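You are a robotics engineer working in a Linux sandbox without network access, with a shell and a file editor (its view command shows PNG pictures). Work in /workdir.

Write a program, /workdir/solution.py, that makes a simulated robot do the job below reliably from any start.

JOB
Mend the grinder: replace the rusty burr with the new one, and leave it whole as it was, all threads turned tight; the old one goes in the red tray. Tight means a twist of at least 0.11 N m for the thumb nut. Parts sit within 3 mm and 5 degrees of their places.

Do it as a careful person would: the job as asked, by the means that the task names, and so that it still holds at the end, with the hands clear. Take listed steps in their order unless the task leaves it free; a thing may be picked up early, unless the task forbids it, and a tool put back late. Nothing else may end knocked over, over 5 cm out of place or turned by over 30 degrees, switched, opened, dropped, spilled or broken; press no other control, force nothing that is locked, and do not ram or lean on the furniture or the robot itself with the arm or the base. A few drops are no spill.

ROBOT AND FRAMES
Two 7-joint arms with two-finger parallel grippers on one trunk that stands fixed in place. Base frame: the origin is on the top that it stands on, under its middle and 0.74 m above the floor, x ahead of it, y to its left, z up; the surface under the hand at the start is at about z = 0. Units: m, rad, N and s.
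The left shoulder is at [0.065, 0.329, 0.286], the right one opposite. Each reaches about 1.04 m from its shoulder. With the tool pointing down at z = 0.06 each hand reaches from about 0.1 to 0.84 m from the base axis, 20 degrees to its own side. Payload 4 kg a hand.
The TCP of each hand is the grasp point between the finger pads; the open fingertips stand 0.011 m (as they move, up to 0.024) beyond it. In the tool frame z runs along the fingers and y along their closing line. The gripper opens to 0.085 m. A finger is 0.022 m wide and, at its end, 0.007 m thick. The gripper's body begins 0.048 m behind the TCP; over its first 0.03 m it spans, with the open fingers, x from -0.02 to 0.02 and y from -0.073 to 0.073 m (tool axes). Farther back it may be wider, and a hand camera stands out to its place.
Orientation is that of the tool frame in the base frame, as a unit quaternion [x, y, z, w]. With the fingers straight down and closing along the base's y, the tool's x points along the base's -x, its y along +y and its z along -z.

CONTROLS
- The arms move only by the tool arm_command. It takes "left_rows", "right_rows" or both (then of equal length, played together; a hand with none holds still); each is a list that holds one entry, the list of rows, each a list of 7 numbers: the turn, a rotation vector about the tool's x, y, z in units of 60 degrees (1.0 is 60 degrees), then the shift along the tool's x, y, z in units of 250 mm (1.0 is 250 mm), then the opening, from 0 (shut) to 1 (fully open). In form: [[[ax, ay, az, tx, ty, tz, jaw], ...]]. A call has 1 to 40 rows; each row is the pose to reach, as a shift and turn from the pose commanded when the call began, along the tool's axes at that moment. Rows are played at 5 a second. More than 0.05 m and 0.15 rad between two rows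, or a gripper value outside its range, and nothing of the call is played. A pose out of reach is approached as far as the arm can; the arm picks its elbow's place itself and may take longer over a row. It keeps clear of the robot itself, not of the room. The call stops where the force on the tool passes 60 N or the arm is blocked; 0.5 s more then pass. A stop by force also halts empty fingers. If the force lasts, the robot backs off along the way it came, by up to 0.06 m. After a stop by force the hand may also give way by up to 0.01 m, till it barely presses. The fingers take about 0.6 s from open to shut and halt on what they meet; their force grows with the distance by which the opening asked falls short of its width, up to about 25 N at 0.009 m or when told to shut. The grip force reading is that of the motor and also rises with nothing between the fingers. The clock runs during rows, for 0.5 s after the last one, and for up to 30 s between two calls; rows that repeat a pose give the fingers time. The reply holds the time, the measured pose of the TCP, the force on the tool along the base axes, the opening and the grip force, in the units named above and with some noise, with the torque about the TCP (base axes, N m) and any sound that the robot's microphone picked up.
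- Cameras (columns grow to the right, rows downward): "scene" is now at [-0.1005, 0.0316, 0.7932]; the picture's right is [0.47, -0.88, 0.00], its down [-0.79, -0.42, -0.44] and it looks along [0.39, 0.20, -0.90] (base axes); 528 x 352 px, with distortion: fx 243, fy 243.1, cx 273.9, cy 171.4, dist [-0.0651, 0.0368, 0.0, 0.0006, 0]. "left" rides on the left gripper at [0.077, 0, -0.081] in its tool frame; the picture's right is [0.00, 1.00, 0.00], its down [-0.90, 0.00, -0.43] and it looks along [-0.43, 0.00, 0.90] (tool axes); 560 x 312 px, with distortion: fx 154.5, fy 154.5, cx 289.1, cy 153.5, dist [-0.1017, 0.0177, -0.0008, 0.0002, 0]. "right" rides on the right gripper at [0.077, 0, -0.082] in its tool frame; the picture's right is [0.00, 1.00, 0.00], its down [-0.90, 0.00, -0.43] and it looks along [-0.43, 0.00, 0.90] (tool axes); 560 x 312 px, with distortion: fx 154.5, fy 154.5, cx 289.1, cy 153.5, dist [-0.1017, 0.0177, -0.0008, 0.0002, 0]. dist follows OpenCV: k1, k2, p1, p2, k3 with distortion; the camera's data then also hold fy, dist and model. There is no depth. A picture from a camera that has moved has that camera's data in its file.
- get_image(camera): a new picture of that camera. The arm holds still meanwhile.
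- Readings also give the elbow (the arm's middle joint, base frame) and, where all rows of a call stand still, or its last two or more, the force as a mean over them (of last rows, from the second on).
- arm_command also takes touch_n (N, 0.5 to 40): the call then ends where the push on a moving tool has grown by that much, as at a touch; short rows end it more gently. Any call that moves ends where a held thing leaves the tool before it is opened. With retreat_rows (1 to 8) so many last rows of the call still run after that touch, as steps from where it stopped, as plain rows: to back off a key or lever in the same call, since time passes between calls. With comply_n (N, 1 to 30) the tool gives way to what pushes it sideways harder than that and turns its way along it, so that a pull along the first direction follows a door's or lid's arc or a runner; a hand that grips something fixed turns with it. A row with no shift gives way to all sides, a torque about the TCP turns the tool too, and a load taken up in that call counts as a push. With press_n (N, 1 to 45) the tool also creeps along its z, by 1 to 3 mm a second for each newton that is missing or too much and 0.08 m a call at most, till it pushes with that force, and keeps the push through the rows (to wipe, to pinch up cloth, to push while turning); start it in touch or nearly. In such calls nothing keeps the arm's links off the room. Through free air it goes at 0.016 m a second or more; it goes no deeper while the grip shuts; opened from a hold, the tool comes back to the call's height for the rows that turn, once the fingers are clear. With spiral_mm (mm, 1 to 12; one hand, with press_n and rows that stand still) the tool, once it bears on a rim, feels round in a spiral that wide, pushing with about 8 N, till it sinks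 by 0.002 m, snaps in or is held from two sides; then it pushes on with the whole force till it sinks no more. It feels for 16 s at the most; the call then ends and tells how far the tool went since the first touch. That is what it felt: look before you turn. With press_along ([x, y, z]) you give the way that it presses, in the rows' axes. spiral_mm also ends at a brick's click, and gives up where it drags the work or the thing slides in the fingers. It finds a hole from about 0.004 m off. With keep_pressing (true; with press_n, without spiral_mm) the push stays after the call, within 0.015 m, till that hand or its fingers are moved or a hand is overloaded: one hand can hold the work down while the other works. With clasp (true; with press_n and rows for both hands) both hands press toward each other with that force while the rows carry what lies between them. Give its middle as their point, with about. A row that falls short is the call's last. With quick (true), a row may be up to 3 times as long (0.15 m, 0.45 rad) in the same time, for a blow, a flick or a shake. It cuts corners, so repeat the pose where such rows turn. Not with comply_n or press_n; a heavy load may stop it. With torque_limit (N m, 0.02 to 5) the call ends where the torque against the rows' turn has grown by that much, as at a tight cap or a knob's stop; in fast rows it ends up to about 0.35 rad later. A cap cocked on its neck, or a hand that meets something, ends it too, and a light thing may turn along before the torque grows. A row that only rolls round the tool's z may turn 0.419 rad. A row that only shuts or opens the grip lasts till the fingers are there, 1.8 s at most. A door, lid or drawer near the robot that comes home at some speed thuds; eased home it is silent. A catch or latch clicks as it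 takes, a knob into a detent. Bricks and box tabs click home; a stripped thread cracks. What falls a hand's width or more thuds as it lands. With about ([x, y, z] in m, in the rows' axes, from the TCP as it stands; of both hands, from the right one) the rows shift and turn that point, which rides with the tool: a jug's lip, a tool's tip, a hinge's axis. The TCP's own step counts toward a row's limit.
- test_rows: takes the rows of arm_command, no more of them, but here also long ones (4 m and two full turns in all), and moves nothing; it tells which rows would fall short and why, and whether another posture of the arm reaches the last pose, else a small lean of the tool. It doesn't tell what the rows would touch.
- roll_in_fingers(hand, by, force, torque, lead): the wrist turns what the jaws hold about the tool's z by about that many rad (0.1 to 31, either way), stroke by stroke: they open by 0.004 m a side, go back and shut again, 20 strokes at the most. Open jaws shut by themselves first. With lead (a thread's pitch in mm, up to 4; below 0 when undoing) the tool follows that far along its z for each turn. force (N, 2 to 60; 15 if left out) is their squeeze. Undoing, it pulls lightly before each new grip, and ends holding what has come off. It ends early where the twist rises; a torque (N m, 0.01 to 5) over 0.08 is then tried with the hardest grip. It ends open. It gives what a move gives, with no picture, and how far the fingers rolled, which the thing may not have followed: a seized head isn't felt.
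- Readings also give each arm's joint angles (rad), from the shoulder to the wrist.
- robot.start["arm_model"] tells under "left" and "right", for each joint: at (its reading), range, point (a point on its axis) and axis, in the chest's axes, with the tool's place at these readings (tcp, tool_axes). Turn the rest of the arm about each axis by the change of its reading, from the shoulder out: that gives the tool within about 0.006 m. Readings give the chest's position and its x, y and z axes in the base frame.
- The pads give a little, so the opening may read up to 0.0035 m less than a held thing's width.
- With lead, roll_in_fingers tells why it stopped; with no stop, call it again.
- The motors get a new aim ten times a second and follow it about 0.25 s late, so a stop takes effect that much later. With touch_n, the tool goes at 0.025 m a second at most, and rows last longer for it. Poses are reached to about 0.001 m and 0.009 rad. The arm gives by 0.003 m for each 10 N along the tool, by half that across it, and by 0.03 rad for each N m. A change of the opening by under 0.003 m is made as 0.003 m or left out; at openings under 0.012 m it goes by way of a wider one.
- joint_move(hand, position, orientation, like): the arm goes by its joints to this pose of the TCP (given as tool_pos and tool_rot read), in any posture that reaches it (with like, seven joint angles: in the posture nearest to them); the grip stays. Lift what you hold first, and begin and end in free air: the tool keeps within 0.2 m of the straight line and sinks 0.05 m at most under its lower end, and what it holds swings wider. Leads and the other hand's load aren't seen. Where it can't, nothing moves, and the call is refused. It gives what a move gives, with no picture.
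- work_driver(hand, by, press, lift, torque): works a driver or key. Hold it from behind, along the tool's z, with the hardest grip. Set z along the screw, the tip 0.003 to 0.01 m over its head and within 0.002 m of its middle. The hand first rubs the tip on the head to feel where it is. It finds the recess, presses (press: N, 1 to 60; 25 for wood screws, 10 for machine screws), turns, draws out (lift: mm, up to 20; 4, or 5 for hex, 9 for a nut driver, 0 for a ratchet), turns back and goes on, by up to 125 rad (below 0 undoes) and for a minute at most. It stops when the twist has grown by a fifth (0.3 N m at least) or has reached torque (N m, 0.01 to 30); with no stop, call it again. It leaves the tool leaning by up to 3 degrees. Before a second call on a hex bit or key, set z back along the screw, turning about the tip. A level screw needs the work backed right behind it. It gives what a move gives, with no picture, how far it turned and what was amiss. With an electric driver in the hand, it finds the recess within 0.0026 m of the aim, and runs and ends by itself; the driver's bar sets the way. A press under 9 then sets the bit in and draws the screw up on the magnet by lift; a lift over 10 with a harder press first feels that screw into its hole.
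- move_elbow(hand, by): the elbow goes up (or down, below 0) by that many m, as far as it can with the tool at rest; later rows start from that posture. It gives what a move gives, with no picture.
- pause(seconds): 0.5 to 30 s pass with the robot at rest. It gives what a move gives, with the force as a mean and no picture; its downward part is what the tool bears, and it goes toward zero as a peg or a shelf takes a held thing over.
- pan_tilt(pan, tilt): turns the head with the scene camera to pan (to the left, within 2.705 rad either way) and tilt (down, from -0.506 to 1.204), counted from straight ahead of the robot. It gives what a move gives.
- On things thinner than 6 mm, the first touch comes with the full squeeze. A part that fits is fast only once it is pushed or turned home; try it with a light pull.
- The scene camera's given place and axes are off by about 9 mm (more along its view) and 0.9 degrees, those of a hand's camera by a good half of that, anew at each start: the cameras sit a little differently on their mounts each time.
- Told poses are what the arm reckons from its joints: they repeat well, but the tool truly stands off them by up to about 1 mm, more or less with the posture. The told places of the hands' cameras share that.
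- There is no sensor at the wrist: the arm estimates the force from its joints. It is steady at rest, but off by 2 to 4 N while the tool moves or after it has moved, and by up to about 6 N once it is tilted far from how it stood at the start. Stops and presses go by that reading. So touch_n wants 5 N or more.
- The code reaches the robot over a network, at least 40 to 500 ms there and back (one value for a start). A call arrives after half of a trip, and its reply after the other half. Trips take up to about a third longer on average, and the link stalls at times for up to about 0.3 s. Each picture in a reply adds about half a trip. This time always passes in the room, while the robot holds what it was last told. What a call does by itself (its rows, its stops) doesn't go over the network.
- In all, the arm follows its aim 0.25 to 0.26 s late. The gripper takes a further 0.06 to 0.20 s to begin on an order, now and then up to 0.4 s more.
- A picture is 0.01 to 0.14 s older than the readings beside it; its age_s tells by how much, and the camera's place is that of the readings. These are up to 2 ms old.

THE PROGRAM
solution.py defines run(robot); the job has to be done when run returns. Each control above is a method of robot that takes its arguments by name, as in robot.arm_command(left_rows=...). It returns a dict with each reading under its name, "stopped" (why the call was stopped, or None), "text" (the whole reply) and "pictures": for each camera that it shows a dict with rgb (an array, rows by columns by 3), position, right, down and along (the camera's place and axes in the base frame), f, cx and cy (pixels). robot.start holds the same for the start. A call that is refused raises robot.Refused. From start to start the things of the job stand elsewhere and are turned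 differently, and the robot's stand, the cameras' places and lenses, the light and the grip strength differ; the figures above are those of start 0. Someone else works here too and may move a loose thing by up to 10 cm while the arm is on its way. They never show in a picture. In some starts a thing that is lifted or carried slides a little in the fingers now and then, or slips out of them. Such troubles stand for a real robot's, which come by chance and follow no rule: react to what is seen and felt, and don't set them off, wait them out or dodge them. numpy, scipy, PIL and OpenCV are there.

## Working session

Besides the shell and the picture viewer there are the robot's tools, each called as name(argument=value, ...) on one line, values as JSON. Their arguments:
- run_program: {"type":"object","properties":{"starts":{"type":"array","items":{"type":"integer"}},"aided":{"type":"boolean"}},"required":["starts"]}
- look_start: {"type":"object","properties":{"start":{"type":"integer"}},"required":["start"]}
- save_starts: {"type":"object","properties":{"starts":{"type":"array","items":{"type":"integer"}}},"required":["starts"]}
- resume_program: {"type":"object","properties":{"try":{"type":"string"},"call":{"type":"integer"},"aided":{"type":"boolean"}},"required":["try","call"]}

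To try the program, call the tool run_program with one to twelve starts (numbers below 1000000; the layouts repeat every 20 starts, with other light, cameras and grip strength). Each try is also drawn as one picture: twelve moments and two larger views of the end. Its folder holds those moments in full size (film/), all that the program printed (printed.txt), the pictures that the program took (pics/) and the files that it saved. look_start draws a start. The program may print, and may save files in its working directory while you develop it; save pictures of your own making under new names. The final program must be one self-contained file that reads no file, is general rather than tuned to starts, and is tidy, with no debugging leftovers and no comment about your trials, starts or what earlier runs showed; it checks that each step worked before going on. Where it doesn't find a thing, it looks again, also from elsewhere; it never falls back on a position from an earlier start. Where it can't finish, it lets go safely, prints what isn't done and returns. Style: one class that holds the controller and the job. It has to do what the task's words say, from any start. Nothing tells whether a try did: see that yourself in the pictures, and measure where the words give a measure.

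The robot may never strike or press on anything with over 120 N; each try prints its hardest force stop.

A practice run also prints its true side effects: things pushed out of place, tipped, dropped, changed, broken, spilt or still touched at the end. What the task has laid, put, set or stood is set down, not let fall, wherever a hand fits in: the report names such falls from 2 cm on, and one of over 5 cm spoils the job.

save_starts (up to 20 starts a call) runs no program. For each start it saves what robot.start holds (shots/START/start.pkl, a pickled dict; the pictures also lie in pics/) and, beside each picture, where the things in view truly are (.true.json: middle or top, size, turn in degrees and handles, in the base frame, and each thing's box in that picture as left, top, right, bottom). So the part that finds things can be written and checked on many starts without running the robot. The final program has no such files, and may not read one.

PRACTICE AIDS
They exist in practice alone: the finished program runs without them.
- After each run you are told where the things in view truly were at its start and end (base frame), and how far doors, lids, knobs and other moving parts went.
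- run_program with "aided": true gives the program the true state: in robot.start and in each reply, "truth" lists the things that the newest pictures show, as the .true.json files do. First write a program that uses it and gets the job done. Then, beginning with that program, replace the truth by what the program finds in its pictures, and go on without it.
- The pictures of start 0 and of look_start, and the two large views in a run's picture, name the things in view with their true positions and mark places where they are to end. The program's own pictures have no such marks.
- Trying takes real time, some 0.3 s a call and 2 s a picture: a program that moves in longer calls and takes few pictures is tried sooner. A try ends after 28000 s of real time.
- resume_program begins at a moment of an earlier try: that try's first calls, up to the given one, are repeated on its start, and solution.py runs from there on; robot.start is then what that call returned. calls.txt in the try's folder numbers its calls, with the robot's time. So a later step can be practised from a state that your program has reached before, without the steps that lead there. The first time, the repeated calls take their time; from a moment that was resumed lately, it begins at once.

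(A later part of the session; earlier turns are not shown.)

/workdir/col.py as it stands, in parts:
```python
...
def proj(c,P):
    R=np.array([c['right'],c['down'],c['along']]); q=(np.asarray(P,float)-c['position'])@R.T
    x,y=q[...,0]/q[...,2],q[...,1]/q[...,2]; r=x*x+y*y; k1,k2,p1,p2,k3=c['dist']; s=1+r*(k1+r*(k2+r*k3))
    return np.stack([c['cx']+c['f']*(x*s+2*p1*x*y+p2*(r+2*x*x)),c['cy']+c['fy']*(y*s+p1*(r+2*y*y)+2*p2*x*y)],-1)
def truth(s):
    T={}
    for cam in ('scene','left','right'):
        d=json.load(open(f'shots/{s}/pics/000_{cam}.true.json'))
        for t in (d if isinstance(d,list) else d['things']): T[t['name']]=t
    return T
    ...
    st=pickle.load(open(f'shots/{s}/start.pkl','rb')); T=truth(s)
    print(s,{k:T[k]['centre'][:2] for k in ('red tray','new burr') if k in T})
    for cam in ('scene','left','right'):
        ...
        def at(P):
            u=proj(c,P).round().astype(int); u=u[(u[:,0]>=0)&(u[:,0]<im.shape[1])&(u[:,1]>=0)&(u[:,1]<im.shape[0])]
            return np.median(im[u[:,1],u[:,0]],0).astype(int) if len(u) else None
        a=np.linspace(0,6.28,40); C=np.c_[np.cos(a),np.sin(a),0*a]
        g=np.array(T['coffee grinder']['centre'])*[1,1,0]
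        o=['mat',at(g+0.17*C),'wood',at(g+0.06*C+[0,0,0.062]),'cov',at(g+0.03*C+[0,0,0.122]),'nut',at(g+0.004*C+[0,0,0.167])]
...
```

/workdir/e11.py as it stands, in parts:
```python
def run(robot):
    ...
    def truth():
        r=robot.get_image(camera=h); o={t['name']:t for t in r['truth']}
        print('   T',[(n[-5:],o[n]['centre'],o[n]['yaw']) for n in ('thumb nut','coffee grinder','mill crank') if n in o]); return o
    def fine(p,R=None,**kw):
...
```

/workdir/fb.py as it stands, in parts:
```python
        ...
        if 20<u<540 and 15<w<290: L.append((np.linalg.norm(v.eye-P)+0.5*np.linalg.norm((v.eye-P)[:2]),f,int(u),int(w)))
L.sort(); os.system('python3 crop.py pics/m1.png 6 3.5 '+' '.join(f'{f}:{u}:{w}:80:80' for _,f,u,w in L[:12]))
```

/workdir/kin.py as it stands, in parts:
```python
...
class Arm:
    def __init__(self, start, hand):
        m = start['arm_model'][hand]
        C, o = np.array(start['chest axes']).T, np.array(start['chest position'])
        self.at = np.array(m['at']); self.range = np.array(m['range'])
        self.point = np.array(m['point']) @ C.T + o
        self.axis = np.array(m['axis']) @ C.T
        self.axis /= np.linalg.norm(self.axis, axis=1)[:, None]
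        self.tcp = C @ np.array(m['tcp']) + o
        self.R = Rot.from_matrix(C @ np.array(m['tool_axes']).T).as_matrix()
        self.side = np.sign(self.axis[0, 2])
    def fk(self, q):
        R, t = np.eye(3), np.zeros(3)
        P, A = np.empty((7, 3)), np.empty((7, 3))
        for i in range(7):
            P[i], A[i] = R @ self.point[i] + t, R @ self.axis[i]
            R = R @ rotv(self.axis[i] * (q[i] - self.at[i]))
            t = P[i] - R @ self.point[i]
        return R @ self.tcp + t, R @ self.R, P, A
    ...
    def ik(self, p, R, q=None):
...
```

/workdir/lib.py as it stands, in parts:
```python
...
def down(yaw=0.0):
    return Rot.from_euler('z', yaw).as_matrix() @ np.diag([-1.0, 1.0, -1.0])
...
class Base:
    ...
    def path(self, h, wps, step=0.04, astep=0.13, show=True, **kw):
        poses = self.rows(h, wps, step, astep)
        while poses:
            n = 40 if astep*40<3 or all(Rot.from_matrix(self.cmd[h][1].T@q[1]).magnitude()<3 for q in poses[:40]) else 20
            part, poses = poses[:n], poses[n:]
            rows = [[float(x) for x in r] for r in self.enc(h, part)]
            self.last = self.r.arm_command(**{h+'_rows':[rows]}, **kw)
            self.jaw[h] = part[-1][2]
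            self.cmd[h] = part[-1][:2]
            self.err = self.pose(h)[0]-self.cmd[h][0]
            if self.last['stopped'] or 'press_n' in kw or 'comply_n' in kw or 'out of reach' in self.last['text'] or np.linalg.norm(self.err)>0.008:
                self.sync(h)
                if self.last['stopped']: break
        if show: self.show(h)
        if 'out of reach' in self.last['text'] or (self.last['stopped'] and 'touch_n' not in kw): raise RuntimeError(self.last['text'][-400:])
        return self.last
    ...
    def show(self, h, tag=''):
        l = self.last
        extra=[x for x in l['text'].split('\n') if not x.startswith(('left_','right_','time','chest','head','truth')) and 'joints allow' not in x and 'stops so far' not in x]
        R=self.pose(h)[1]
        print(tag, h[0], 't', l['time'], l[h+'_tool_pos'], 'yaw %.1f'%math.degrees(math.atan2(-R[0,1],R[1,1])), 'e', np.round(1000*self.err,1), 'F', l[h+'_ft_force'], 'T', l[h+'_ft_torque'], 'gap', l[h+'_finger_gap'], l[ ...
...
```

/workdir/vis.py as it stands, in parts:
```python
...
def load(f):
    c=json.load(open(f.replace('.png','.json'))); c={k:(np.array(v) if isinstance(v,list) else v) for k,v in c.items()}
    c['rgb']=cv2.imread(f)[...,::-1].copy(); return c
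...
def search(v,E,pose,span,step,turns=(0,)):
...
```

```bash
cd /workdir && python3 - <<'EOF'
import re
for s in (2,10,25,13):
    print(s); out=[]; last=''
    for l in open(f'runs/017_start{s}/printed.txt'):
        m=re.search(r'yaw (\S+) .*T \[.*?, .*?, (\S+?)\] gap (\S+)',l)
        if m: last='hand %s Tz %s gap %s'%m.groups()
        m=re.search(r'tq (\S+)',l)
        if m: last+=' tq '+m.group(1)
        m=re.search(r"nut', \[.*?\], (\S+)\)",l)
        if m: out.append(last+' nut '+m.group(1))
    print(' | '.join(out))
EOF
grep -il "crack\|strip" runs/017*/printed.txt
```

```text
2
hand -35.5 Tz -0.01 gap 0.04 nut -113.0 | hand 21.8 Tz -0.04 gap 0.0263 nut -55.0 | hand -7.0 Tz 0.08 gap 0.0263 nut -84.0 | hand -12.6 Tz 0.04 gap 0.0259 nut -89.0 | hand -18.4 Tz 0.08 gap 0.0259 nut -95.0 | hand -24.2 Tz 0.04 gap 0.0259 nut -101.0 | hand -29.8 Tz 0.04 gap 0.0259 nut -107.0 | hand -35.6 Tz 0.05 gap 0.0259 nut -112.0 | hand -41.2 Tz 0.17 gap 0.0259 nut -118.0 | hand -47.0 Tz 0.12 gap 0.0259 nut -124.0 | hand -52.5 Tz 0.25 gap 0.0259 nut -129.0 | hand -57.9 Tz 0.29 gap 0.0259 nut -134.0 | hand -64.0 Tz 0.25 gap 0.0259 nut -140.0 | hand -69.5 Tz 0.33 gap 0.0259 nut -145.0 | hand -75.1 Tz 0.3 gap 0.0259 nut -150.0 | hand -80.7 Tz 0.28 gap 0.0259 nut -155.0 | hand -86.7 Tz 0.31 gap 0.0259 nut -160.0 | hand -91.9 Tz 0.34 gap 0.0263 nut -165.0 | hand -98.0 Tz 0.33 gap 0.0263 nut -170.0 | hand -103.5 Tz 0.36 gap 0.0266 nut -172.0 | hand -109.8 Tz 0.25 gap 0.0266 nut -172.0 | hand -115.4 Tz 0.24 gap 0.0266 nut -172.0 | hand -121.6 Tz 0.16 gap 0.0263 nut -172.0 | hand -126.9 Tz 0.27 gap 0.0259 nut -172.0 | hand -132.2 Tz 0.35 gap 0.0263 nut -175.0 | hand -138.2 Tz 0.33 gap 0.0266 nut -176.0 | hand -143.8 Tz 0.24 gap 0.0266 nut -176.0 | hand -149.7 Tz 0.22 gap 0.0266 nut -176.0
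10
hand -53.6 Tz 0.07 gap 0.0403 nut -114.0 | hand 3.7 Tz 0.01 gap 0.0269 nut -57.0 | hand -61.5 Tz -0.02 gap 0.0408 tq 0.08 nut -123.0 | hand -65.8 Tz -0.09 gap 0.0408 tq 0.11 nut -128.0 | hand -69.9 Tz -0.01 gap 0.0408 tq 0.13 nut -133.0 | hand -78.1 Tz -0.01 gap 0.0408 tq 0.16 nut -142.0 | hand -88.5 Tz 0.11 gap 0.0408 tq 0.2 nut -157.0 | hand -96.3 Tz 0.24 gap 0.0403 tq 0.25 nut -170.0 | hand -102.7 Tz 0.01 gap 0.0392 tq 0.3 nut -178.0 | hand -118.8 Tz 0.32 gap 0.0392 tq 0.4 nut 166.0 | hand 116.8 Tz 0.09 gap 0.04 tq 0.5 nut 151.0
25
hand -28.6 Tz 0.07 gap 0.0404 nut -63.0 | hand 28.2 Tz 0.04 gap 0.0268 nut -7.0 | hand -85.9 Tz 0.06 gap 0.0404 tq 0.16 nut -103.0 | hand -88.5 Tz 0.07 gap 0.0404 tq 0.16 nut -103.0 | hand -88.9 Tz 0.06 gap 0.0396 tq 0.16 nut -104.0 | hand -90.2 Tz 0.0 gap 0.0396 tq 0.16 nut -105.0 | hand -91.1 Tz 0.03 gap 0.0396 tq 0.16 nut -106.0 | hand -93.4 Tz 0.04 gap 0.0396 tq 0.2 nut -109.0 | hand -96.2 Tz 0.05 gap 0.0396 tq 0.2 nut -112.0 | hand -100.2 Tz 0.28 gap 0.0396 tq 0.2 nut -116.0
13
hand -37.1 Tz 0.03 gap 0.0403 nut -57.0 | hand 20.4 Tz 0.0 gap 0.0263 nut 2.0 | hand -64.1 Tz 0.03 gap 0.0403 tq 0.13 nut -80.0 | hand -65.5 Tz -0.02 gap 0.0392 tq 0.13 nut -81.0 | hand -66.0 Tz 0.0 gap 0.0392 tq 0.13 nut -82.0 | hand -76.4 Tz -0.04 gap 0.0392 tq 0.2 nut -92.0 | hand -82.6 Tz -0.03 gap 0.0392 tq 0.2 nut -98.0 | hand -100.7 Tz 0.01 gap 0.0392 tq 0.3 nut -116.0 | hand -106.4 Tz -0.03 gap 0.0392 tq 0.3 nut -121.0 | hand 139.0 Tz -0.05 gap 0.0392 tq 0.6 nut -146.0
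```

```bash
cd /workdir && cat > s1.py <<'EOF'
import numpy as np, cv2, pickle, glob, sys
from vis import load
MAT,PALE,WOOD,RED,BLUE,BRASS,BLACK=range(7)
PALETTE=[(MAT,0,0,0),(MAT,0.02,-0.03,-0.7),(MAT,0.04,0.02,0.3),(PALE,0.22,0.08,0.45),(PALE,0.22,0.06,-0.25),(WOOD,0.58,-0.25,-0.6),(WOOD,0.5,-0.2,-0.1),(RED,1.05,0,-0.6),(BLUE,-0.06,0.42,-0.4),(BRASS,0.45,-0.8,-0.1),(BRASS,0.36,-0.5,0.3),(BLACK,0.25,0,-1.35)]
def classify(rgb):
    img=cv2.GaussianBlur(rgb.astype(np.float32),(0,0),0.7)+3
    f=np.log(np.dstack([img[...,0]/img[...,1],img[...,2]/img[...,1],img.mean(2)]))
    green=-(f[...,0]+f[...,1])/2
    top=(green>0.12)&(f[...,0]<-0.03)&(f[...,1]<0)&(f[...,2]>3.6)
    ref=np.median(f[top],0)
    f-=ref
    P=np.float32(PALETTE)
    return P[(((f[:,:,None]-P[:,1:])*np.float32([1,1,0.35]))**2).sum(-1).argmin(-1),0].astype(np.uint8),ref,top.mean()
COL=np.uint8([[0,160,0],[255,255,255],[40,90,160],[0,0,255],[255,0,0],[0,255,255],[0,0,0]])
if __name__=='__main__':
    for cam in ('scene','right'):
        ims=[]
        for s in range(20):
            st=pickle.load(open(f'shots/{s}/start.pkl','rb')); l,ref,n=classify(st['pictures'][cam]['rgb']); print(cam,s,ref.round(2),round(n,2),end=' | ')
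            ims.append(cv2.resize(COL[l],None,fx=0.85,fy=0.85,interpolation=cv2.INTER_NEAREST))
        cv2.imwrite(f'pics/m_{cam}.png',np.vstack([np.hstack(ims[i:i+4]) for i in range(0,20,4)]))
EOF
python3 s1.py
```

```text
scene 0 [-0.15 -0.23  4.67] 0.28 | scene 1 [-0.15 -0.18  4.61] 0.32 | scene 2 [-0.16 -0.2   4.79] 0.31 | scene 3 [-0.14 -0.21  4.8 ] 0.19 | scene 4 [-0.17 -0.23  5.15] 0.33 | scene 5 [-0.17 -0.2   4.89] 0.38 | scene 6 [-0.13 -0.27  4.61] 0.24 | scene 7 [-0.17 -0.17  4.62] 0.23 | scene 8 [-0.11 -0.26  4.6 ] 0.3 | scene 9 [-0.17 -0.21  4.67] 0.23 | scene 10 [-0.13 -0.27  4.57] 0.26 | scene 11 [-0.15 -0.21  4.55] 0.19 | scene 12 [-0.15 -0.22  4.75] 0.34 | scene 13 [-0.13 -0.25  4.77] 0.22 | scene 14 [-0.16 -0.22  4.72] 0.23 | scene 15 [-0.14 -0.23  4.78] 0.27 | scene 16 [-0.14 -0.2   4.88] 0.21 | scene 17 [-0.19 -0.16  4.77] 0.26 | scene 18 [-0.16 -0.24  4.61] 0.29 | scene 19 [-0.15 -0.24  4.79] 0.24 | right 0 [-0.11 -0.26  4.65] 0.38 | right 1 [-0.17 -0.16  4.72] 0.23 | right 2 [-0.15 -0.2   4.74] 0.32 | right 3 [-0.13 -0.22  4.86] 0.26 | right 4 [-0.13 -0.26  4.68] 0.34 | right 5 [-0.18 -0.18  4.76] 0.36 | right 6 [-0.08 -0.28  4.76] 0.18 | right 7 [-0.14 -0.18  4.78] 0.19 | right 8 [-0.16 -0.23  4.54] 0.34 | right 9 [-0.2  -0.18  4.84] 0.24 | right 10 [-0.13 -0.27  4.52] 0.34 | right 11 [-0.17 -0.2   4.49] 0.35 | right 12 [-0.16 -0.22  4.81] 0.33 | right 13 [-0.12 -0.26  4.68] 0.31 | right 14 [-0.18 -0.21  4.87] 0.31 | right 15 [-0.07 -0.26  4.71] 0.24 | right 16 [-0.12 -0.22  4.76] 0.37 | right 17 [-0.22 -0.12  4.99] 0.25 | right 18 [-0.13 -0.23  4.61] 0.35 | right 19 [-0.12 -0.24  4.81] 0.26 | 
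```

View /workdir/pics/m_scene.png

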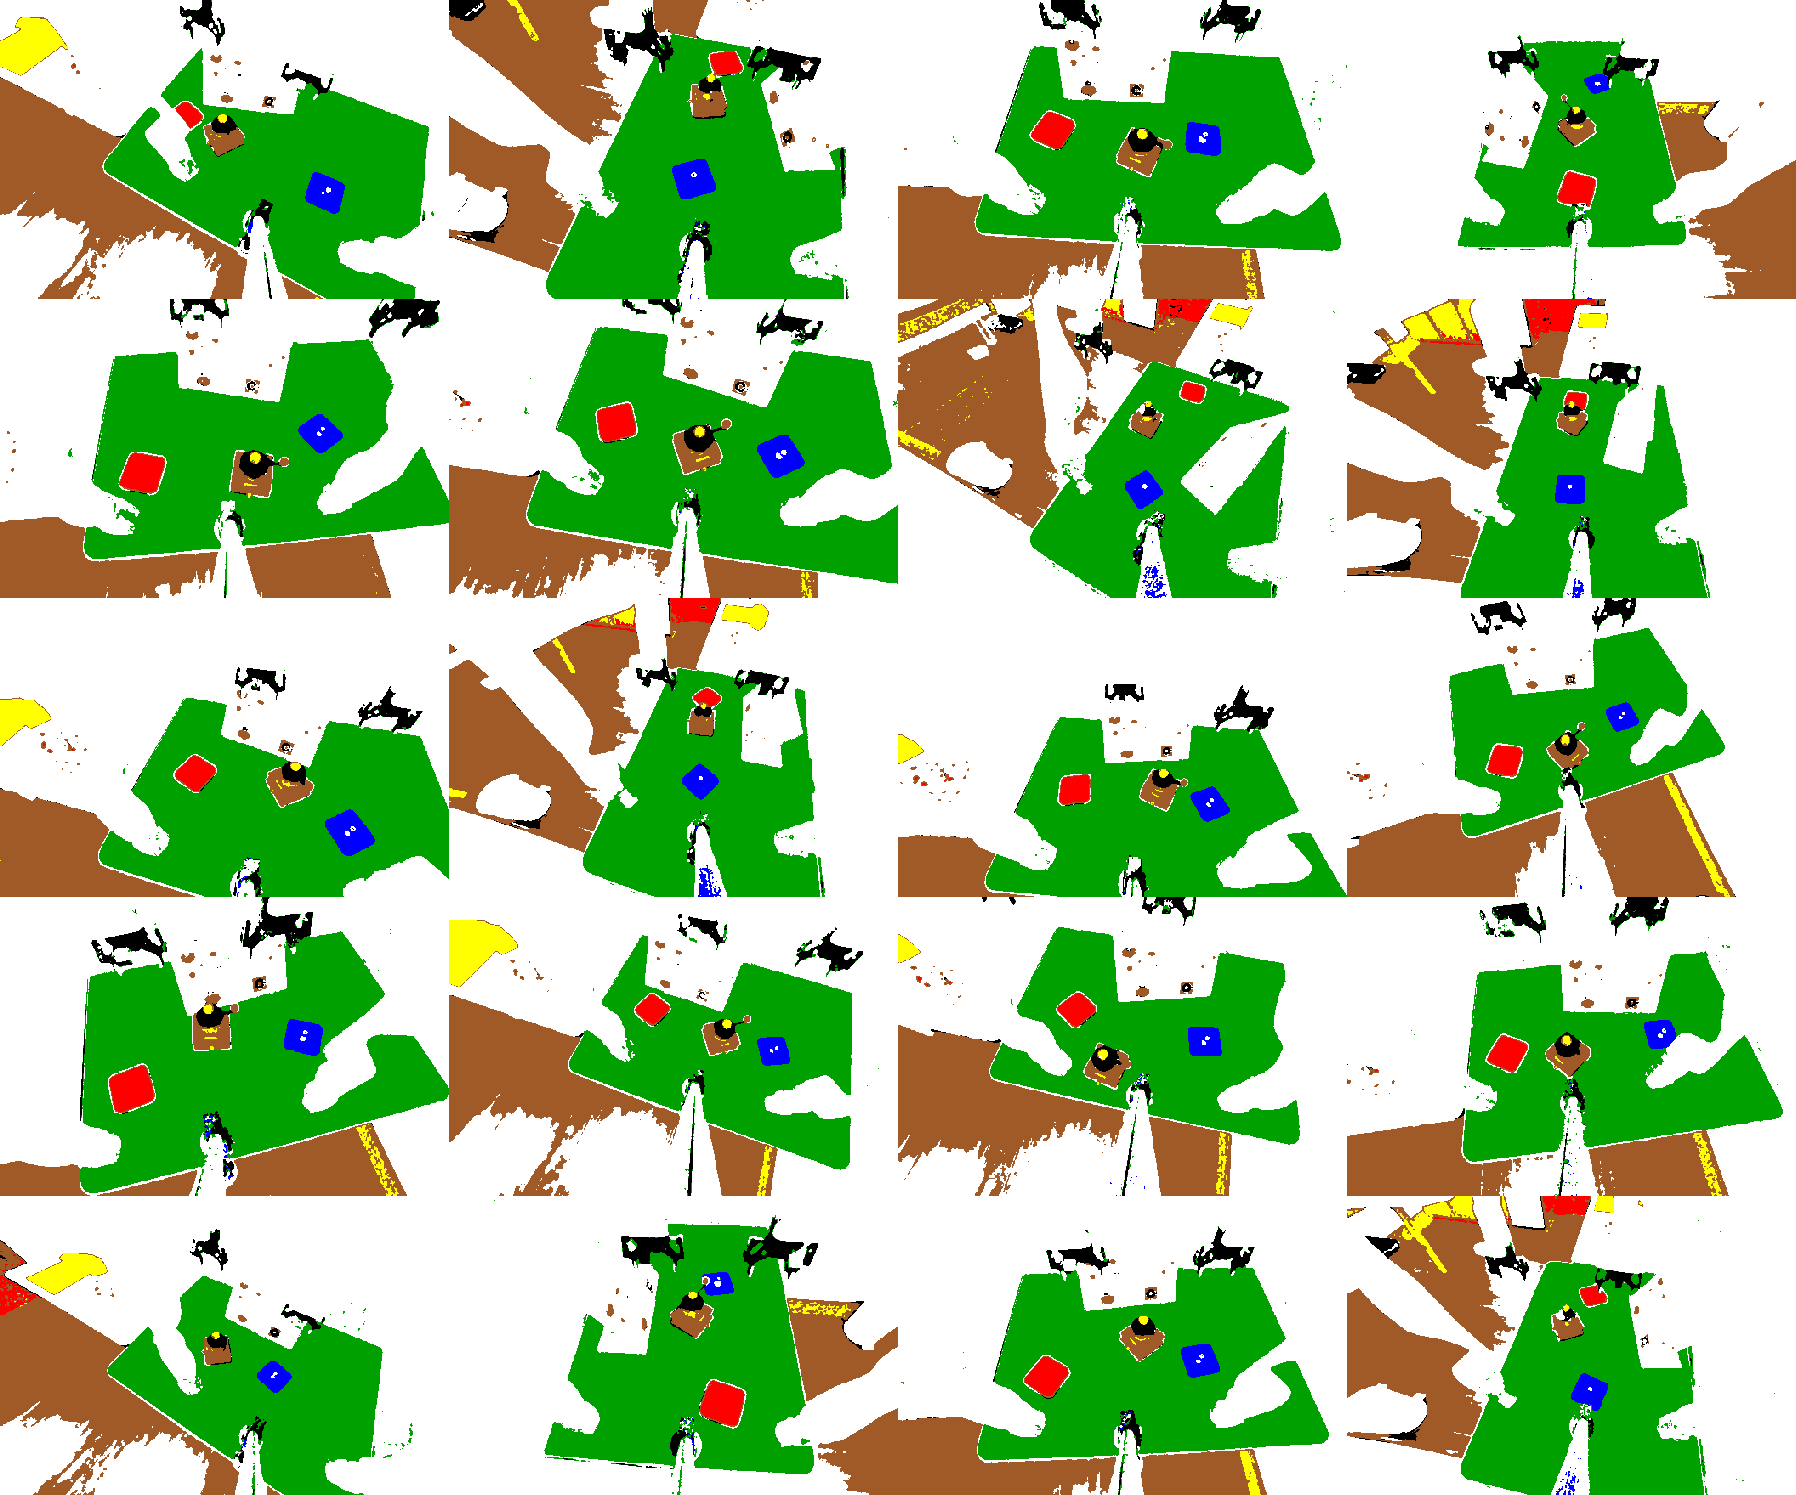

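View /workdir/pics/m_right.png

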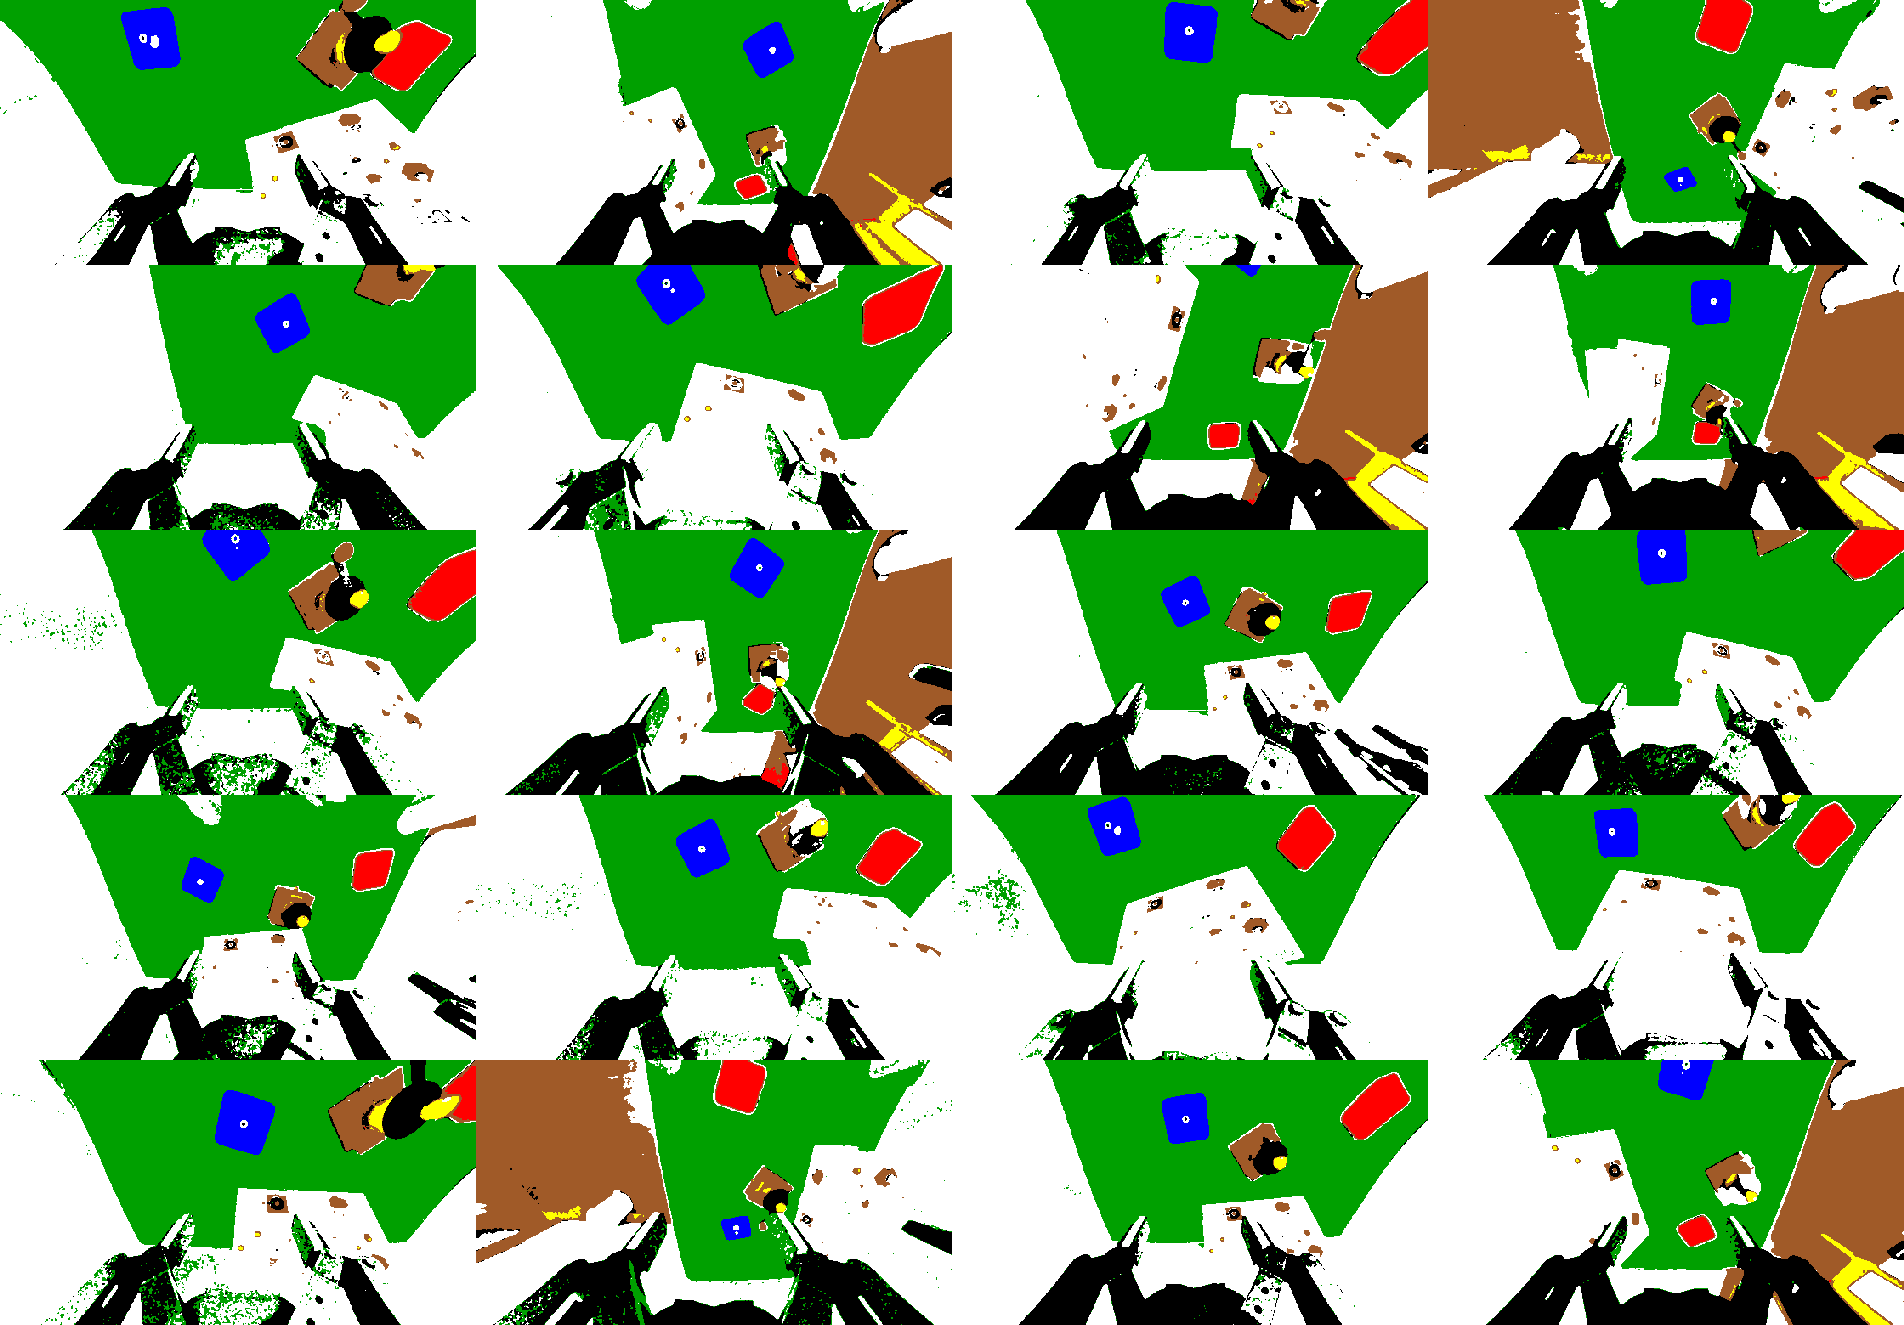

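```bash
cd /workdir && cat > main.py <<'EOF'
"""Mends a hand coffee grinder: takes it apart, swaps the cone burr and builds it up again.

A thing's pose is (x, y, yaw). A stance of the hand is (x, y, z, yaw, lean): the TCP, the
heading of the side that faces away from the hand's camera, and how far the hand leans that way.
"""
import math
from types import SimpleNamespace as Record

import cv2
import numpy as np
from scipy import ndimage, optimize
from scipy.spatial.transform import Rotation

UP = np.array([0.0, 0.0, 1.0])


def heading(angle):
    """Level unit vectors."""
    return np.stack([np.cos(angle), np.sin(angle), np.zeros(np.shape(angle))], -1)


def wrap(angle, period=math.tau):
    return (angle + period / 2) % period - period / 2


def dot(a, b):
    return np.sum(a * b, -1)


def norm(a):
    return np.linalg.norm(a, axis=-1)


def rotation(vector):
    return Rotation.from_rotvec(vector).as_matrix()


def rise(height):
    """An upward step of a stance."""
    return np.array([0.0, 0.0, height, 0.0, 0.0])


def tool_axes(stance):
    yaw, lean = stance[..., 3], stance[..., 4:]
    y = heading(yaw + math.pi / 2)
    z = -np.sin(lean) * heading(yaw) - np.cos(lean) * UP
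    return np.stack([np.cross(y, z), y, z], -1)


def circle(radius, z, count=24, x=0.0, gap=0.0):
    """Points with outward normals, less an opening toward +x; a negative radius faces inward."""
    normals = heading(gap + (np.arange(count) + 0.5) * (math.tau - 2 * gap) / count)
    return radius * normals + [x, 0.0, z], normals


def sides(half_width, z, along, headings):
    """Points with outward normals on straight edges that face the given headings."""
    angles = np.repeat(headings, len(along))
    shifts = np.tile(along, len(headings))[:, None] * heading(angles + math.pi / 2)
    return half_width * heading(angles) + shifts + z * UP, heading(angles)


def corners(half_width, z, count):
    """The edges of a square near its corners."""
    along = np.linspace(0.034, 0.058, count)
    return sides(half_width, z, np.r_[-along, along], np.arange(4) * math.pi / 2)


def shank(half_width, z, count):
    """The two edges of the crank's arm."""
    points, normals = sides(half_width, z, np.linspace(-0.022, 0.022, count),
                            [math.pi / 2, -math.pi / 2])
    return points + [0.042, 0.0, 0.0], normals


# Colour classes. A palette row holds log R/G, log B/G and log brightness, less the table's.
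TABLE, PALE, WOOD, RED, BLUE, BRASS, BLACK, UNSEEN = range(8)
PALETTE = np.float32([
    (TABLE, 0, 0, 0), (TABLE, 0.02, -0.03, -0.7), (TABLE, 0.04, 0.02, 0.3),
    (PALE, 0.22, 0.08, 0.45), (PALE, 0.22, 0.06, -0.25), (BLACK, 0.25, 0, -1.35),
    (WOOD, 0.58, -0.25, -0.6), (WOOD, 0.5, -0.2, -0.1), (RED, 1.05, 0, -0.6),
    (BLUE, -0.06, 0.42, -0.4), (BRASS, 0.45, -0.8, -0.1), (BRASS, 0.36, -0.5, 0.3)])
GROUND, GREY, RUST = (TABLE, BLUE, RED), (PALE, BLACK), (WOOD, RED)

# Colour channels that fall from the inside of an outline to its outside.
REDDER, YELLOWER, GREYER, BRIGHTER = np.float32(
    [(1, -1, 0), (1, 0, -1), (0.6, -1, 0.4), (0.7, 0.3, 0)])


def other_than(*kinds):
    return [kind for kind in range(UNSEEN) if kind not in kinds]


# A thing is searched by its marks (where which colours show) and measured by its outlines.
MILL_MARKS = [(circle(0.005, 0.163), [BRASS]), (circle(0.033, 0.12), GREY),
              (circle(0.058, 0.03), [WOOD]), (circle(0.14, 0.03), GROUND)]
BOX_MARKS = [(corners(0.059, 0.062, 5), [WOOD]), (corners(0.067, 0.062, 5), other_than(WOOD))]
BOX_OUTLINE = (corners(0.063, 0.062, 18), REDDER)
MILL_OUTLINES = [BOX_OUTLINE, (circle(0.0455, 0.122, 140), -YELLOWER),
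                 (circle(0.0133, 0.164, 70), YELLOWER)]
TRAY_MARKS = {colour: [(circle(0.056, 0.01), [colour]), (circle(0.035, 0.005), [colour]),
                       (circle(0.098, 0.01), [TABLE])] for colour in (RED, BLUE)}

# Parts, top down. seat: height of the foot when built in. hold, ahead, aside, lean: the grip,
# from the foot's middle. The low parts are taken with a lean so that the palm clears the spindle.
PARTS = [
    dict(name="thumb nut", seat=0.148, radius=0.014, hold=0.027, opening=0.038, width=0.0265,
         marks=[(circle(0.0105, 0.016), [BRASS]), (circle(0.004, 0.019), [BRASS, PALE]),
                (circle(0.0175, 0.014), other_than(BRASS))],
         outlines=[(circle(0.0133, 0.016, 70), YELLOWER)]),
    dict(name="crank", seat=0.136, radius=0.1, hold=0.026, opening=0.04, width=0.0232,
         marks=[(circle(0.009, 0.012), GREY), (shank(0.003, 0.01, 8), GREY),
                (circle(0.008, 0.024, x=0.084), RUST), (shank(0.011, 0.01, 8), GROUND),
                (circle(0.016, 0.012, gap=1.0), GROUND)],
         outlines=[(circle(0.012, 0.012, 70, gap=1.0), GREYER), (shank(0.007, 0.01, 20), GREYER),
                   (circle(0.013, 0.022, 40, x=0.084), REDDER)]),
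    dict(name="cover", seat=0.113, radius=0.046, hold=0.036, opening=0.04, width=0.0237,
         marks=[(circle(0.042, 0.009), GREY), (circle(0.022, 0.009), GREY),
                (circle(0.05, 0.009), other_than(*GREY))],
         outlines=[(circle(0.0455, 0.009, 140), GREYER)]),
    dict(name="hopper", seat=0.074, radius=0.046, hold=0.0615, opening=0.018, width=0.0045,
         aside=0.0432,
         marks=[(circle(0.042, 0.045), [BRASS, WOOD]), (circle(0.03, 0.03), [BRASS]),
                (circle(0.05, 0.045), other_than(BRASS))],
         outlines=[(circle(0.045, 0.045, 140), YELLOWER)]),
    dict(name="ring burr", seat=0.062, radius=0.026, hold=0.037, opening=0.066, width=0.0509,
         ahead=0.004, lean=math.radians(30),
         marks=[(circle(0.0225, 0.023), [PALE]), (circle(0.03, 0.023), other_than(PALE)),
                (circle(0.011, 0.023), other_than(PALE))],
         outlines=[(circle(0.0255, 0.023, 100), GREYER), (circle(-0.0195, 0.023, 80), BRIGHTER)]),
    dict(name="rusty burr", seat=0.062, radius=0.021, hold=0.05, opening=0.034, width=0.0179,
         ahead=0.006, lean=math.radians(30),
         marks=[(circle(0.016, 0.005), RUST), (circle(0.011, 0.015), RUST),
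                (circle(0.025, 0.005), other_than(*RUST))],
         outlines=[(circle(0.0205, 0.002, 80), REDDER)]),
    dict(name="new burr", seat=0.062, radius=0.021, hold=0.05, opening=0.034, width=0.0179,
         ahead=0.006, lean=math.radians(30),
         marks=[(circle(0.0072, 0.036), [PALE]), (circle(0.002, 0.036), other_than(PALE)),
                (circle(0.028, 0.004), GROUND)],
         outlines=[(circle(0.009, 0.036, 50), BRIGHTER), (circle(-0.0053, 0.036, 30), BRIGHTER)])]

JAW_SPAN = 0.085
OVER_MILL = 0.19       # a foot at this height clears the whole grinder
OVER_TABLE = 0.075     # and at this one all that lies on the table
OVER_LEAFLET = 0.3
SPINDLE_TOP = 0.159
NUT_TOP = 0.167
PITCH = 0.001
TIGHT = 0.25           # N m
MAP_CELL, MAP_CORNER, MAP_SHAPE = 0.01, np.array([-0.3, -0.95]), (150, 190)
# Balls (x, y, z, radius) that wrap the hand, in the tool frame.
HAND_BALLS = np.array([
    (0, 0.025, 0, 0.018), (0, -0.025, 0, 0.018), (0, 0.045, -0.055, 0.03),
    (0, -0.045, -0.055, 0.03), (0.07, 0.025, -0.1, 0.035), (0.07, -0.025, -0.1, 0.035),
    (0, 0, -0.12, 0.045), (0, 0, -0.2, 0.05), (0, 0, -0.3, 0.055)])


class GrinderMender:
    """Finds the things, drives one arm and does the job. A part that is lost raises LookupError."""

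    def __init__(self, robot):
        self.robot = robot
        self.reading = robot.start
        self.arms = {hand: self.read_arm(hand) for hand in ("left", "right")}
        self.mounts = {camera: np.zeros(6) for camera in ("scene", "left", "right")}
        self.parts = [Record(**{"ahead": 0.0, "aside": 0.0, "lean": 0.0, **part},
                             pose=None, z=part["seat"], off=0.0, turn=0.0) for part in PARTS]
        self.nut, self.crank, self.cover, self.hopper, self.ring, self.rusty, self.new = self.parts
        self.hand = self.held = self.here = self.axes = self.mill = None
        self.opening = JAW_SPAN
        self.views, self.trays, self.blocked = [], {}, []
        self.free = self.to_leaflet = self.to_wall = None

    # ------------------------------------------------------------------ seeing

    def develop(self, camera, picture):
        """Makes a view of a picture: its colour classes and the camera's corrected place."""
        rgb = picture["rgb"].astype(np.float32)
        soft = cv2.GaussianBlur(rgb, (0, 0), 0.7) + 3
        tone = np.log(np.dstack([soft[..., ::2] / soft[..., 1:2], soft.mean(2)]))
        green = (tone[..., :2].max(2) < -0.02) & (tone[..., :2].mean(2) < -0.12) & (tone[..., 2] > 3.6)
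        if green.any():
            tone -= np.median(tone[green], 0)
        apart = (tone[:, :, None] - PALETTE[:, 1:]) * np.float32([1, 1, 0.35])
        kinds = PALETTE[dot(apart, apart).argmin(2), 0].astype(np.uint8)
        view = Record(camera=camera, picture=picture, rgb=rgb, kinds=kinds, reading=self.reading)
        self.remount(view, self.mounts[camera])
        return view

    def look(self, camera=None):
        camera = camera or self.hand
        self.reading = self.robot.get_image(camera=camera)
        return self.develop(camera, self.reading["pictures"][camera])

    @staticmethod
    def remount(view, mount):
        """Shifts and turns a view's camera in its own axes."""
        told = np.array([view.picture[key] for key in ("right", "down", "along")], float)
        view.eye = view.picture["position"] + mount[:3] @ told
        view.axes = rotation(mount[3:]) @ told

    @staticmethod
    def project(view, points):
        """Rows and columns at which points show."""
        lens = view.picture
        seen = (points - view.eye) @ view.axes.T
        x, y = (seen[..., k] / np.maximum(seen[..., 2], 1e-3) for k in (0, 1))
        k1, k2, p1, p2, k3 = lens["dist"]
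        r2 = x * x + y * y
        scale = 1 + r2 * (k1 + r2 * (k2 + r2 * k3))
        column = lens["cx"] + lens["f"] * (x * scale + 2 * p1 * x * y + p2 * (r2 + 2 * x * x))
        row = lens["cy"] + lens["fy"] * (y * scale + p1 * (r2 + 2 * y * y) + 2 * p2 * x * y)
        return np.where(r2 < 7, [row, column], -9.0)

    def sample(self, view, image, points, outside=0.0):
        return ndimage.map_coordinates(image.astype(np.float32), self.project(view, points),
                                       order=1, cval=outside)

    @staticmethod
    def placed(shape, pose, z=0.0):
        turn = rotation(pose[2] * UP)
        return shape[0] @ turn.T + [pose[0], pose[1], z], shape[1] @ turn.T

    def share(self, view, mark, pose, z=0.0):
        """How much of a mark shows its colours."""
        return self.sample(view, np.isin(view.kinds, mark[1]), self.placed(mark[0], pose, z)[0]).mean()

    def search(self, view, marks, near, z=0.0, span=0.15, step=0.0015, turns=(0.0,)):
        """The pose within a span at which the marks fit best, and how well (0 to 1)."""
        size = 2 * round(span / step) + 1
        layers = []
        for (points, _), kinds in marks:
            rim = int(norm(points[:, :2]).max() / step) + 1
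            ticks = (np.arange(size + 2 * rim) - size // 2 - rim) * step
            grid = np.meshgrid(near[0] + ticks, near[1] + ticks, z + points[0, 2], indexing="ij")
            layer = self.sample(view, np.isin(view.kinds, kinds), np.concatenate(grid, 2))
            layers.append((points, rim, cv2.GaussianBlur(layer, (0, 0), 0.8)))
        ticks = (np.arange(size) - size // 2) * step
        nearness = 1 - 0.05 * np.hypot(*np.meshgrid(ticks, ticks)) / span
        best = (np.array(near, float), 0.0)
        for yaw in near[2] + np.asarray(turns):
            score = 1.0
            for points, rim, layer in layers:
                cells = np.rint((points @ rotation(yaw * UP).T)[:, :2] / step).astype(int) + rim
                hits = sum(layer[i:i + size, j:j + size] for i, j in cells)
                score = score * (0.02 + hits / len(cells))
            score = score ** (1 / len(layers)) * nearness
            i, j = np.unravel_index(score.argmax(), score.shape)
            if score[i, j] > best[1]:
                best = (np.array([near[0] + ticks[i], near[1] + ticks[j], yaw]), score[i, j])
        return best

    def edges(self, view, outline, pose, z, reach):
        """Finds an outline's edge within some pixels along each of its normals."""
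        points, normals = self.placed(outline[0], pose, z)
        pixel = norm(points.mean(0) - view.eye) / view.picture["f"]
        steps = np.arange(-int(3 * reach) - 6, int(3 * reach) + 7) * pixel / 3
        probes = points[:, None] + steps[:, None] * normals[:, None]
        profile = self.sample(view, view.rgb @ outline[1], probes, np.nan)
        fall = np.nan_to_num(-3 * ndimage.gaussian_filter1d(profile, 2.0, axis=1, order=1))[:, 5:-5]
        peak = fall[:, 1:-1].argmax(1) + 1
        a, b, c = (fall[np.arange(len(fall)), peak + k] for k in (-1, 0, 1))
        found = (b > a) & (b >= c) & (b > 0)
        shift = steps[5 + peak] + found * pixel / 6 * (a - c) / np.minimum(a - 2 * b + c, -1e-6)
        weight = found * np.minimum(b / max(np.percentile(b, 60), 2), 1) ** 2
        return Record(points=points, normals=normals, shift=shift, weight=weight, pixel=pixel)

    def measure(self, view, outlines, pose, z=0.0, reaches=(3, 2, 1.5)):
        """Lays outlines on their edges: the pose, each one's growth and the share that fits."""
        pose = np.array(pose, float)
        for reach in reaches:
            slopes, shifts, weights = [], [], []
            for k, outline in enumerate(outlines):
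                edge = self.edges(view, outline, pose, z, reach)
                slope = np.zeros((len(edge.points), 3 + len(outlines)))
                slope[:, :2] = edge.normals[:, :2]
                slope[:, 2] = np.cross(edge.points - [*pose[:2], 0], edge.normals)[:, 2]
                slope[:, 3 + k] = 1
                slopes.append(slope / edge.pixel)
                shifts.append(edge.shift / edge.pixel)
                weights.append(edge.weight)
            slope, shift, weight = map(np.concatenate, (slopes, shifts, weights))
            prior = np.diag([1e4, 1e4, 10] + [3e5] * len(outlines))
            change = np.zeros(len(prior))
            for scatter in (2, 1, 0.6, 0.4, 0.4):
                trust = weight / (1 + ((shift - slope @ change) / scatter) ** 2) ** 2
                change = np.linalg.solve((slope.T * trust) @ slope + prior, slope.T @ (trust * shift))
            pose += change[:3]
        return pose, change[3:], np.mean((np.abs(shift - slope @ change) < 0.6) & (weight > 0.1))

    def solve_mount(self, views, poses):
        """Fits the hand camera's mount to views of the whole grinder; tells the misfit in pixels."""
        rays = []
        for view, pose in zip(views, poses):
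            for k, outline in enumerate(MILL_OUTLINES):
                own = self.measure(view, [outline], pose)[0]
                edge = self.edges(view, outline, own, 0.0, 1.5)
                seen = edge.points + edge.shift[:, None] * edge.normals - view.eye
                rays.append((view, k, seen @ view.axes.T, np.sqrt(edge.weight) / edge.pixel))

        def misfits(x):
            terms = [x[:3] / 0.01, x[3:6] / 0.02, x[9:] / 0.0005]
            for view, k, seen, weight in rays:
                self.remount(view, x[:6])
                (points, normals), ray = MILL_OUTLINES[k][0], seen @ view.axes
                hit = view.eye + ray * ((points[:, 2] - view.eye[2]) / ray[:, 2])[:, None]
                hit = (hit - [x[6], x[7], 0]) @ rotation(x[8] * UP)
                off = norm(hit[:, :2]) - norm(points[:, :2]) if k else dot(hit - points, normals)
                terms.append((off - x[9 + k]) * weight)
            return np.concatenate(terms)

        guess = np.r_[self.mounts[self.hand], poses[-1], np.zeros(len(MILL_OUTLINES))]
        fit = optimize.least_squares(misfits, guess, loss="soft_l1", f_scale=0.3, x_scale=0.001)
        return fit.x[:6], fit.x[6:9], np.percentile(np.abs(fit.fun), 75)

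    def without_robot(self, view):
        """A view's colour classes, less the fingers and the arms."""
        kinds = view.kinds.copy()
        if view.camera != "scene":
            kinds[int(view.picture["cy"]) + 15:] = UNSEEN
        for hand, arm in self.arms.items():
            tcp, axes = self.tool_pose(hand, view.reading)
            joints = [arm.shoulder * [1, 1, 0], arm.shoulder, view.reading[f"{hand}_elbow"]]
            if hand != view.camera:
                joints += [tcp - arm.lengths[2] * axes[:, 2], tcp]
            points = np.concatenate([np.linspace(a, b, 15) for a, b in zip(joints, joints[1:])])
            for point, (row, column) in zip(points, self.project(view, points).T):
                if row != -9:
                    size = 0.08 * view.picture["f"] / ((point - view.eye) @ view.axes[2])
                    cv2.circle(kinds, (int(column), int(row)), int(size), UNSEEN, -1)
        return kinds

    def draw_map(self):
        """Distances from each cell of the table to what isn't bare top, the leaflet and the walls."""
        cells = np.stack(np.indices(MAP_SHAPE), -1) * MAP_CELL + MAP_CORNER
        points = np.dstack([cells, np.zeros(MAP_SHAPE)])
        bare, ground, pale = np.zeros((3, *MAP_SHAPE), bool)
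        for view in self.views:
            kinds = self.without_robot(view)
            for layer, wanted in ((bare, [TABLE]), (ground, [TABLE, BLUE]), (pale, [PALE])):
                seen = self.sample(view, np.isin(kinds, wanted), points) > 0.6
                layer |= ndimage.binary_opening(seen, np.ones((3, 3)))
        patches = ndimage.label(ground)[0]
        table = np.argwhere(patches == np.bincount(patches[ground]).argmax())
        hull = cv2.convexHull(table[:, ::-1].astype(np.int32))
        inside = cv2.fillConvexPoly(np.zeros(MAP_SHAPE, np.uint8), hull, 1) > 0
        solid = ndimage.binary_opening(pale & ~ground, np.ones((5, 5)))
        leaflet = ndimage.binary_opening(solid & inside, np.ones((5, 5)))
        self.free, self.to_leaflet, self.to_wall = (
            MAP_CELL * ndimage.distance_transform_edt(np.pad(layer[1:-1, 1:-1], 1))
            for layer in (bare & inside, ~leaflet, ~(solid & ~inside)))

    @staticmethod
    def on_map(layer, points):
        cells = np.moveaxis((points[..., :2] - MAP_CORNER) / MAP_CELL, -1, 0)
        return ndimage.map_coordinates(layer, cells, order=1)

    # ---------------------------------------------------------------- planning

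    def read_arm(self, hand):
        model = self.reading["arm_model"][hand]
        chest = np.array(self.reading["chest axes"])
        points = np.array([*model["point"], model["tcp"]]) @ chest + self.reading["chest position"]
        axes = np.array(model["axis"]) @ chest
        return Record(at=model["at"], points=points, axes=axes / norm(axes)[:, None],
                      tool=(np.array(model["tool_axes"]) @ chest).T, shoulder=points[1],
                      side=np.sign(axes[0, 2]), lengths=norm(np.diff(points[1::2], axis=0)))

    @staticmethod
    def forward(arm, angles):
        """The TCP and the tool's axes at these joint angles."""
        tcp, axes = arm.points[7], arm.tool
        for k in reversed(range(7)):
            turn = rotation(arm.axes[k] * (angles[k] - arm.at[k]))
            tcp, axes = arm.points[k] + turn @ (tcp - arm.points[k]), turn @ axes
        return tcp, axes

    def posture(self, stance):
        """Joint angles, elbow and wrist at a stance, with the elbow straight up."""
        arm, axes = self.arms[self.hand], tool_axes(stance)
        upper, fore, hand = arm.lengths
        wrist = stance[..., :3] - hand * axes[..., 2]
        span = wrist - arm.shoulder
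        swing = np.arctan2(span[..., 1], span[..., 0])
        bend = np.arccos(np.clip((dot(span, span) - upper ** 2 - fore ** 2) / (2 * upper * fore), -1, 1))
        tilt = (np.arctan2(norm(span[..., :2]), span[..., 2])
                - np.arctan2(fore * np.sin(bend), upper + fore * np.cos(bend)))
        upper_way, fore_way = (np.sin(a)[..., None] * heading(swing) + np.cos(a)[..., None] * UP
                               for a in (tilt, tilt + bend))
        hinge, wrist_hinge = heading(swing + math.pi / 2), np.cross(fore_way, axes[..., 2])
        twist = np.arctan2(dot(np.cross(wrist_hinge, hinge), fore_way), dot(hinge, wrist_hinge))
        roll = np.arctan2(dot(np.cross(wrist_hinge, axes[..., 1]), axes[..., 2]),
                          -dot(wrist_hinge, axes[..., 1]))
        angles = [arm.side * swing, tilt, 0 * tilt, bend, arm.side * twist,
                  np.arccos(np.clip(dot(fore_way, axes[..., 2]), -1, 1)), arm.side * roll]
        return np.stack(angles, -1), arm.shoulder + upper * upper_way, wrist

    def posts(self, near=None):
        """Upright cylinders (x, y, radius, height) round what stands about, less that at a pose."""
        robot = [(0, 0, 0.055, 1.0), *((*arm.shoulder[:2], 0.055, 0.36) for arm in self.arms.values())]
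        things = [(*self.mill[:2], 0.095, 0.17), *self.blocked]
        things += [(*pose[:2], 0.085, 0.03) for pose in self.trays.values()]
        things += [(*part.pose[:2], part.radius, 0.045) for part in self.parts
                   if part.pose is not None and part is not self.held]
        return robot + [post for post in things if near is None or norm(near[:2] - post[:2]) > 0.05]

    def crowding(self, stance, posts):
        """Grows from zero as the hand or the forearm comes near something."""
        _, elbow, wrist = self.posture(stance)
        balls = stance[..., None, :3] + HAND_BALLS[:, :3] @ np.swapaxes(tool_axes(stance), -1, -2)
        balls = np.concatenate([balls, np.stack([elbow, (elbow + wrist) / 2], -2)], -2)
        z = balls[..., 2]
        gaps = [self.on_map(self.to_wall, balls),
                np.hypot(self.on_map(self.to_leaflet, balls) + 0.2 * z, np.maximum(z - 0.27, 0))]
        gaps += [np.hypot(np.maximum(norm(balls[..., :2] - (x, y)) - radius, 0), np.maximum(z - top, 0))
                 for x, y, radius, top in posts]
        gaps = np.min(gaps, 0) - np.r_[HAND_BALLS[:, 3], 0.05, 0.05]
        return np.sum(np.maximum(1 - gaps / 0.04, 0) ** 2, -1)

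    def strain(self, stance):
        """Grows from zero as the arm comes near a limit."""
        angles, _, wrist = self.posture(stance)
        span = wrist - self.arms[self.hand].shoulder
        excess = [(norm(span) - 0.69) / 0.015, (0.29 - norm(span)) / 0.015,
                  (0.16 - norm(span[..., :2])) / 0.04, (np.abs(angles[..., 4]) - 1.5) / 0.5,
                  (angles[..., 5] - 1.7) / 0.15, (0.45 - angles[..., 5]) / 0.2,
                  (np.abs(angles[..., 6]) - 2.4) / 0.4]
        return np.sum(np.maximum(excess, 0) ** 2, 0)

    @staticmethod
    def stance(where, z, yaw, lean=0.0, ahead=0.0, aside=0.0):
        point = np.asarray(where)[..., :2] + (
            ahead * heading(yaw) + aside * heading(yaw + math.pi / 2))[..., :2]
        return np.stack(np.broadcast_arrays(point[..., 0], point[..., 1], z, yaw, lean), -1)

    def gripping(self, part, where, z, yaw):
        """The stance that holds a part with its foot at a place."""
        ahead = part.ahead + (part.off if part is self.held else 0.0)
        return self.stance(where, z + part.hold, yaw, part.lean, ahead, part.aside)

    def viewing(self, part, where, z, yaw):
        """The stance near that grip that has the camera about straight over the place."""
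        return self.stance(where, z + part.hold, yaw, part.lean, 0.055 if part.lean else 0.077)

    def easy_yaw(self, where):
        """The heading at which the last joint stands in the middle of its range."""
        span = np.asarray(where)[..., :2] - self.arms[self.hand].shoulder[:2]
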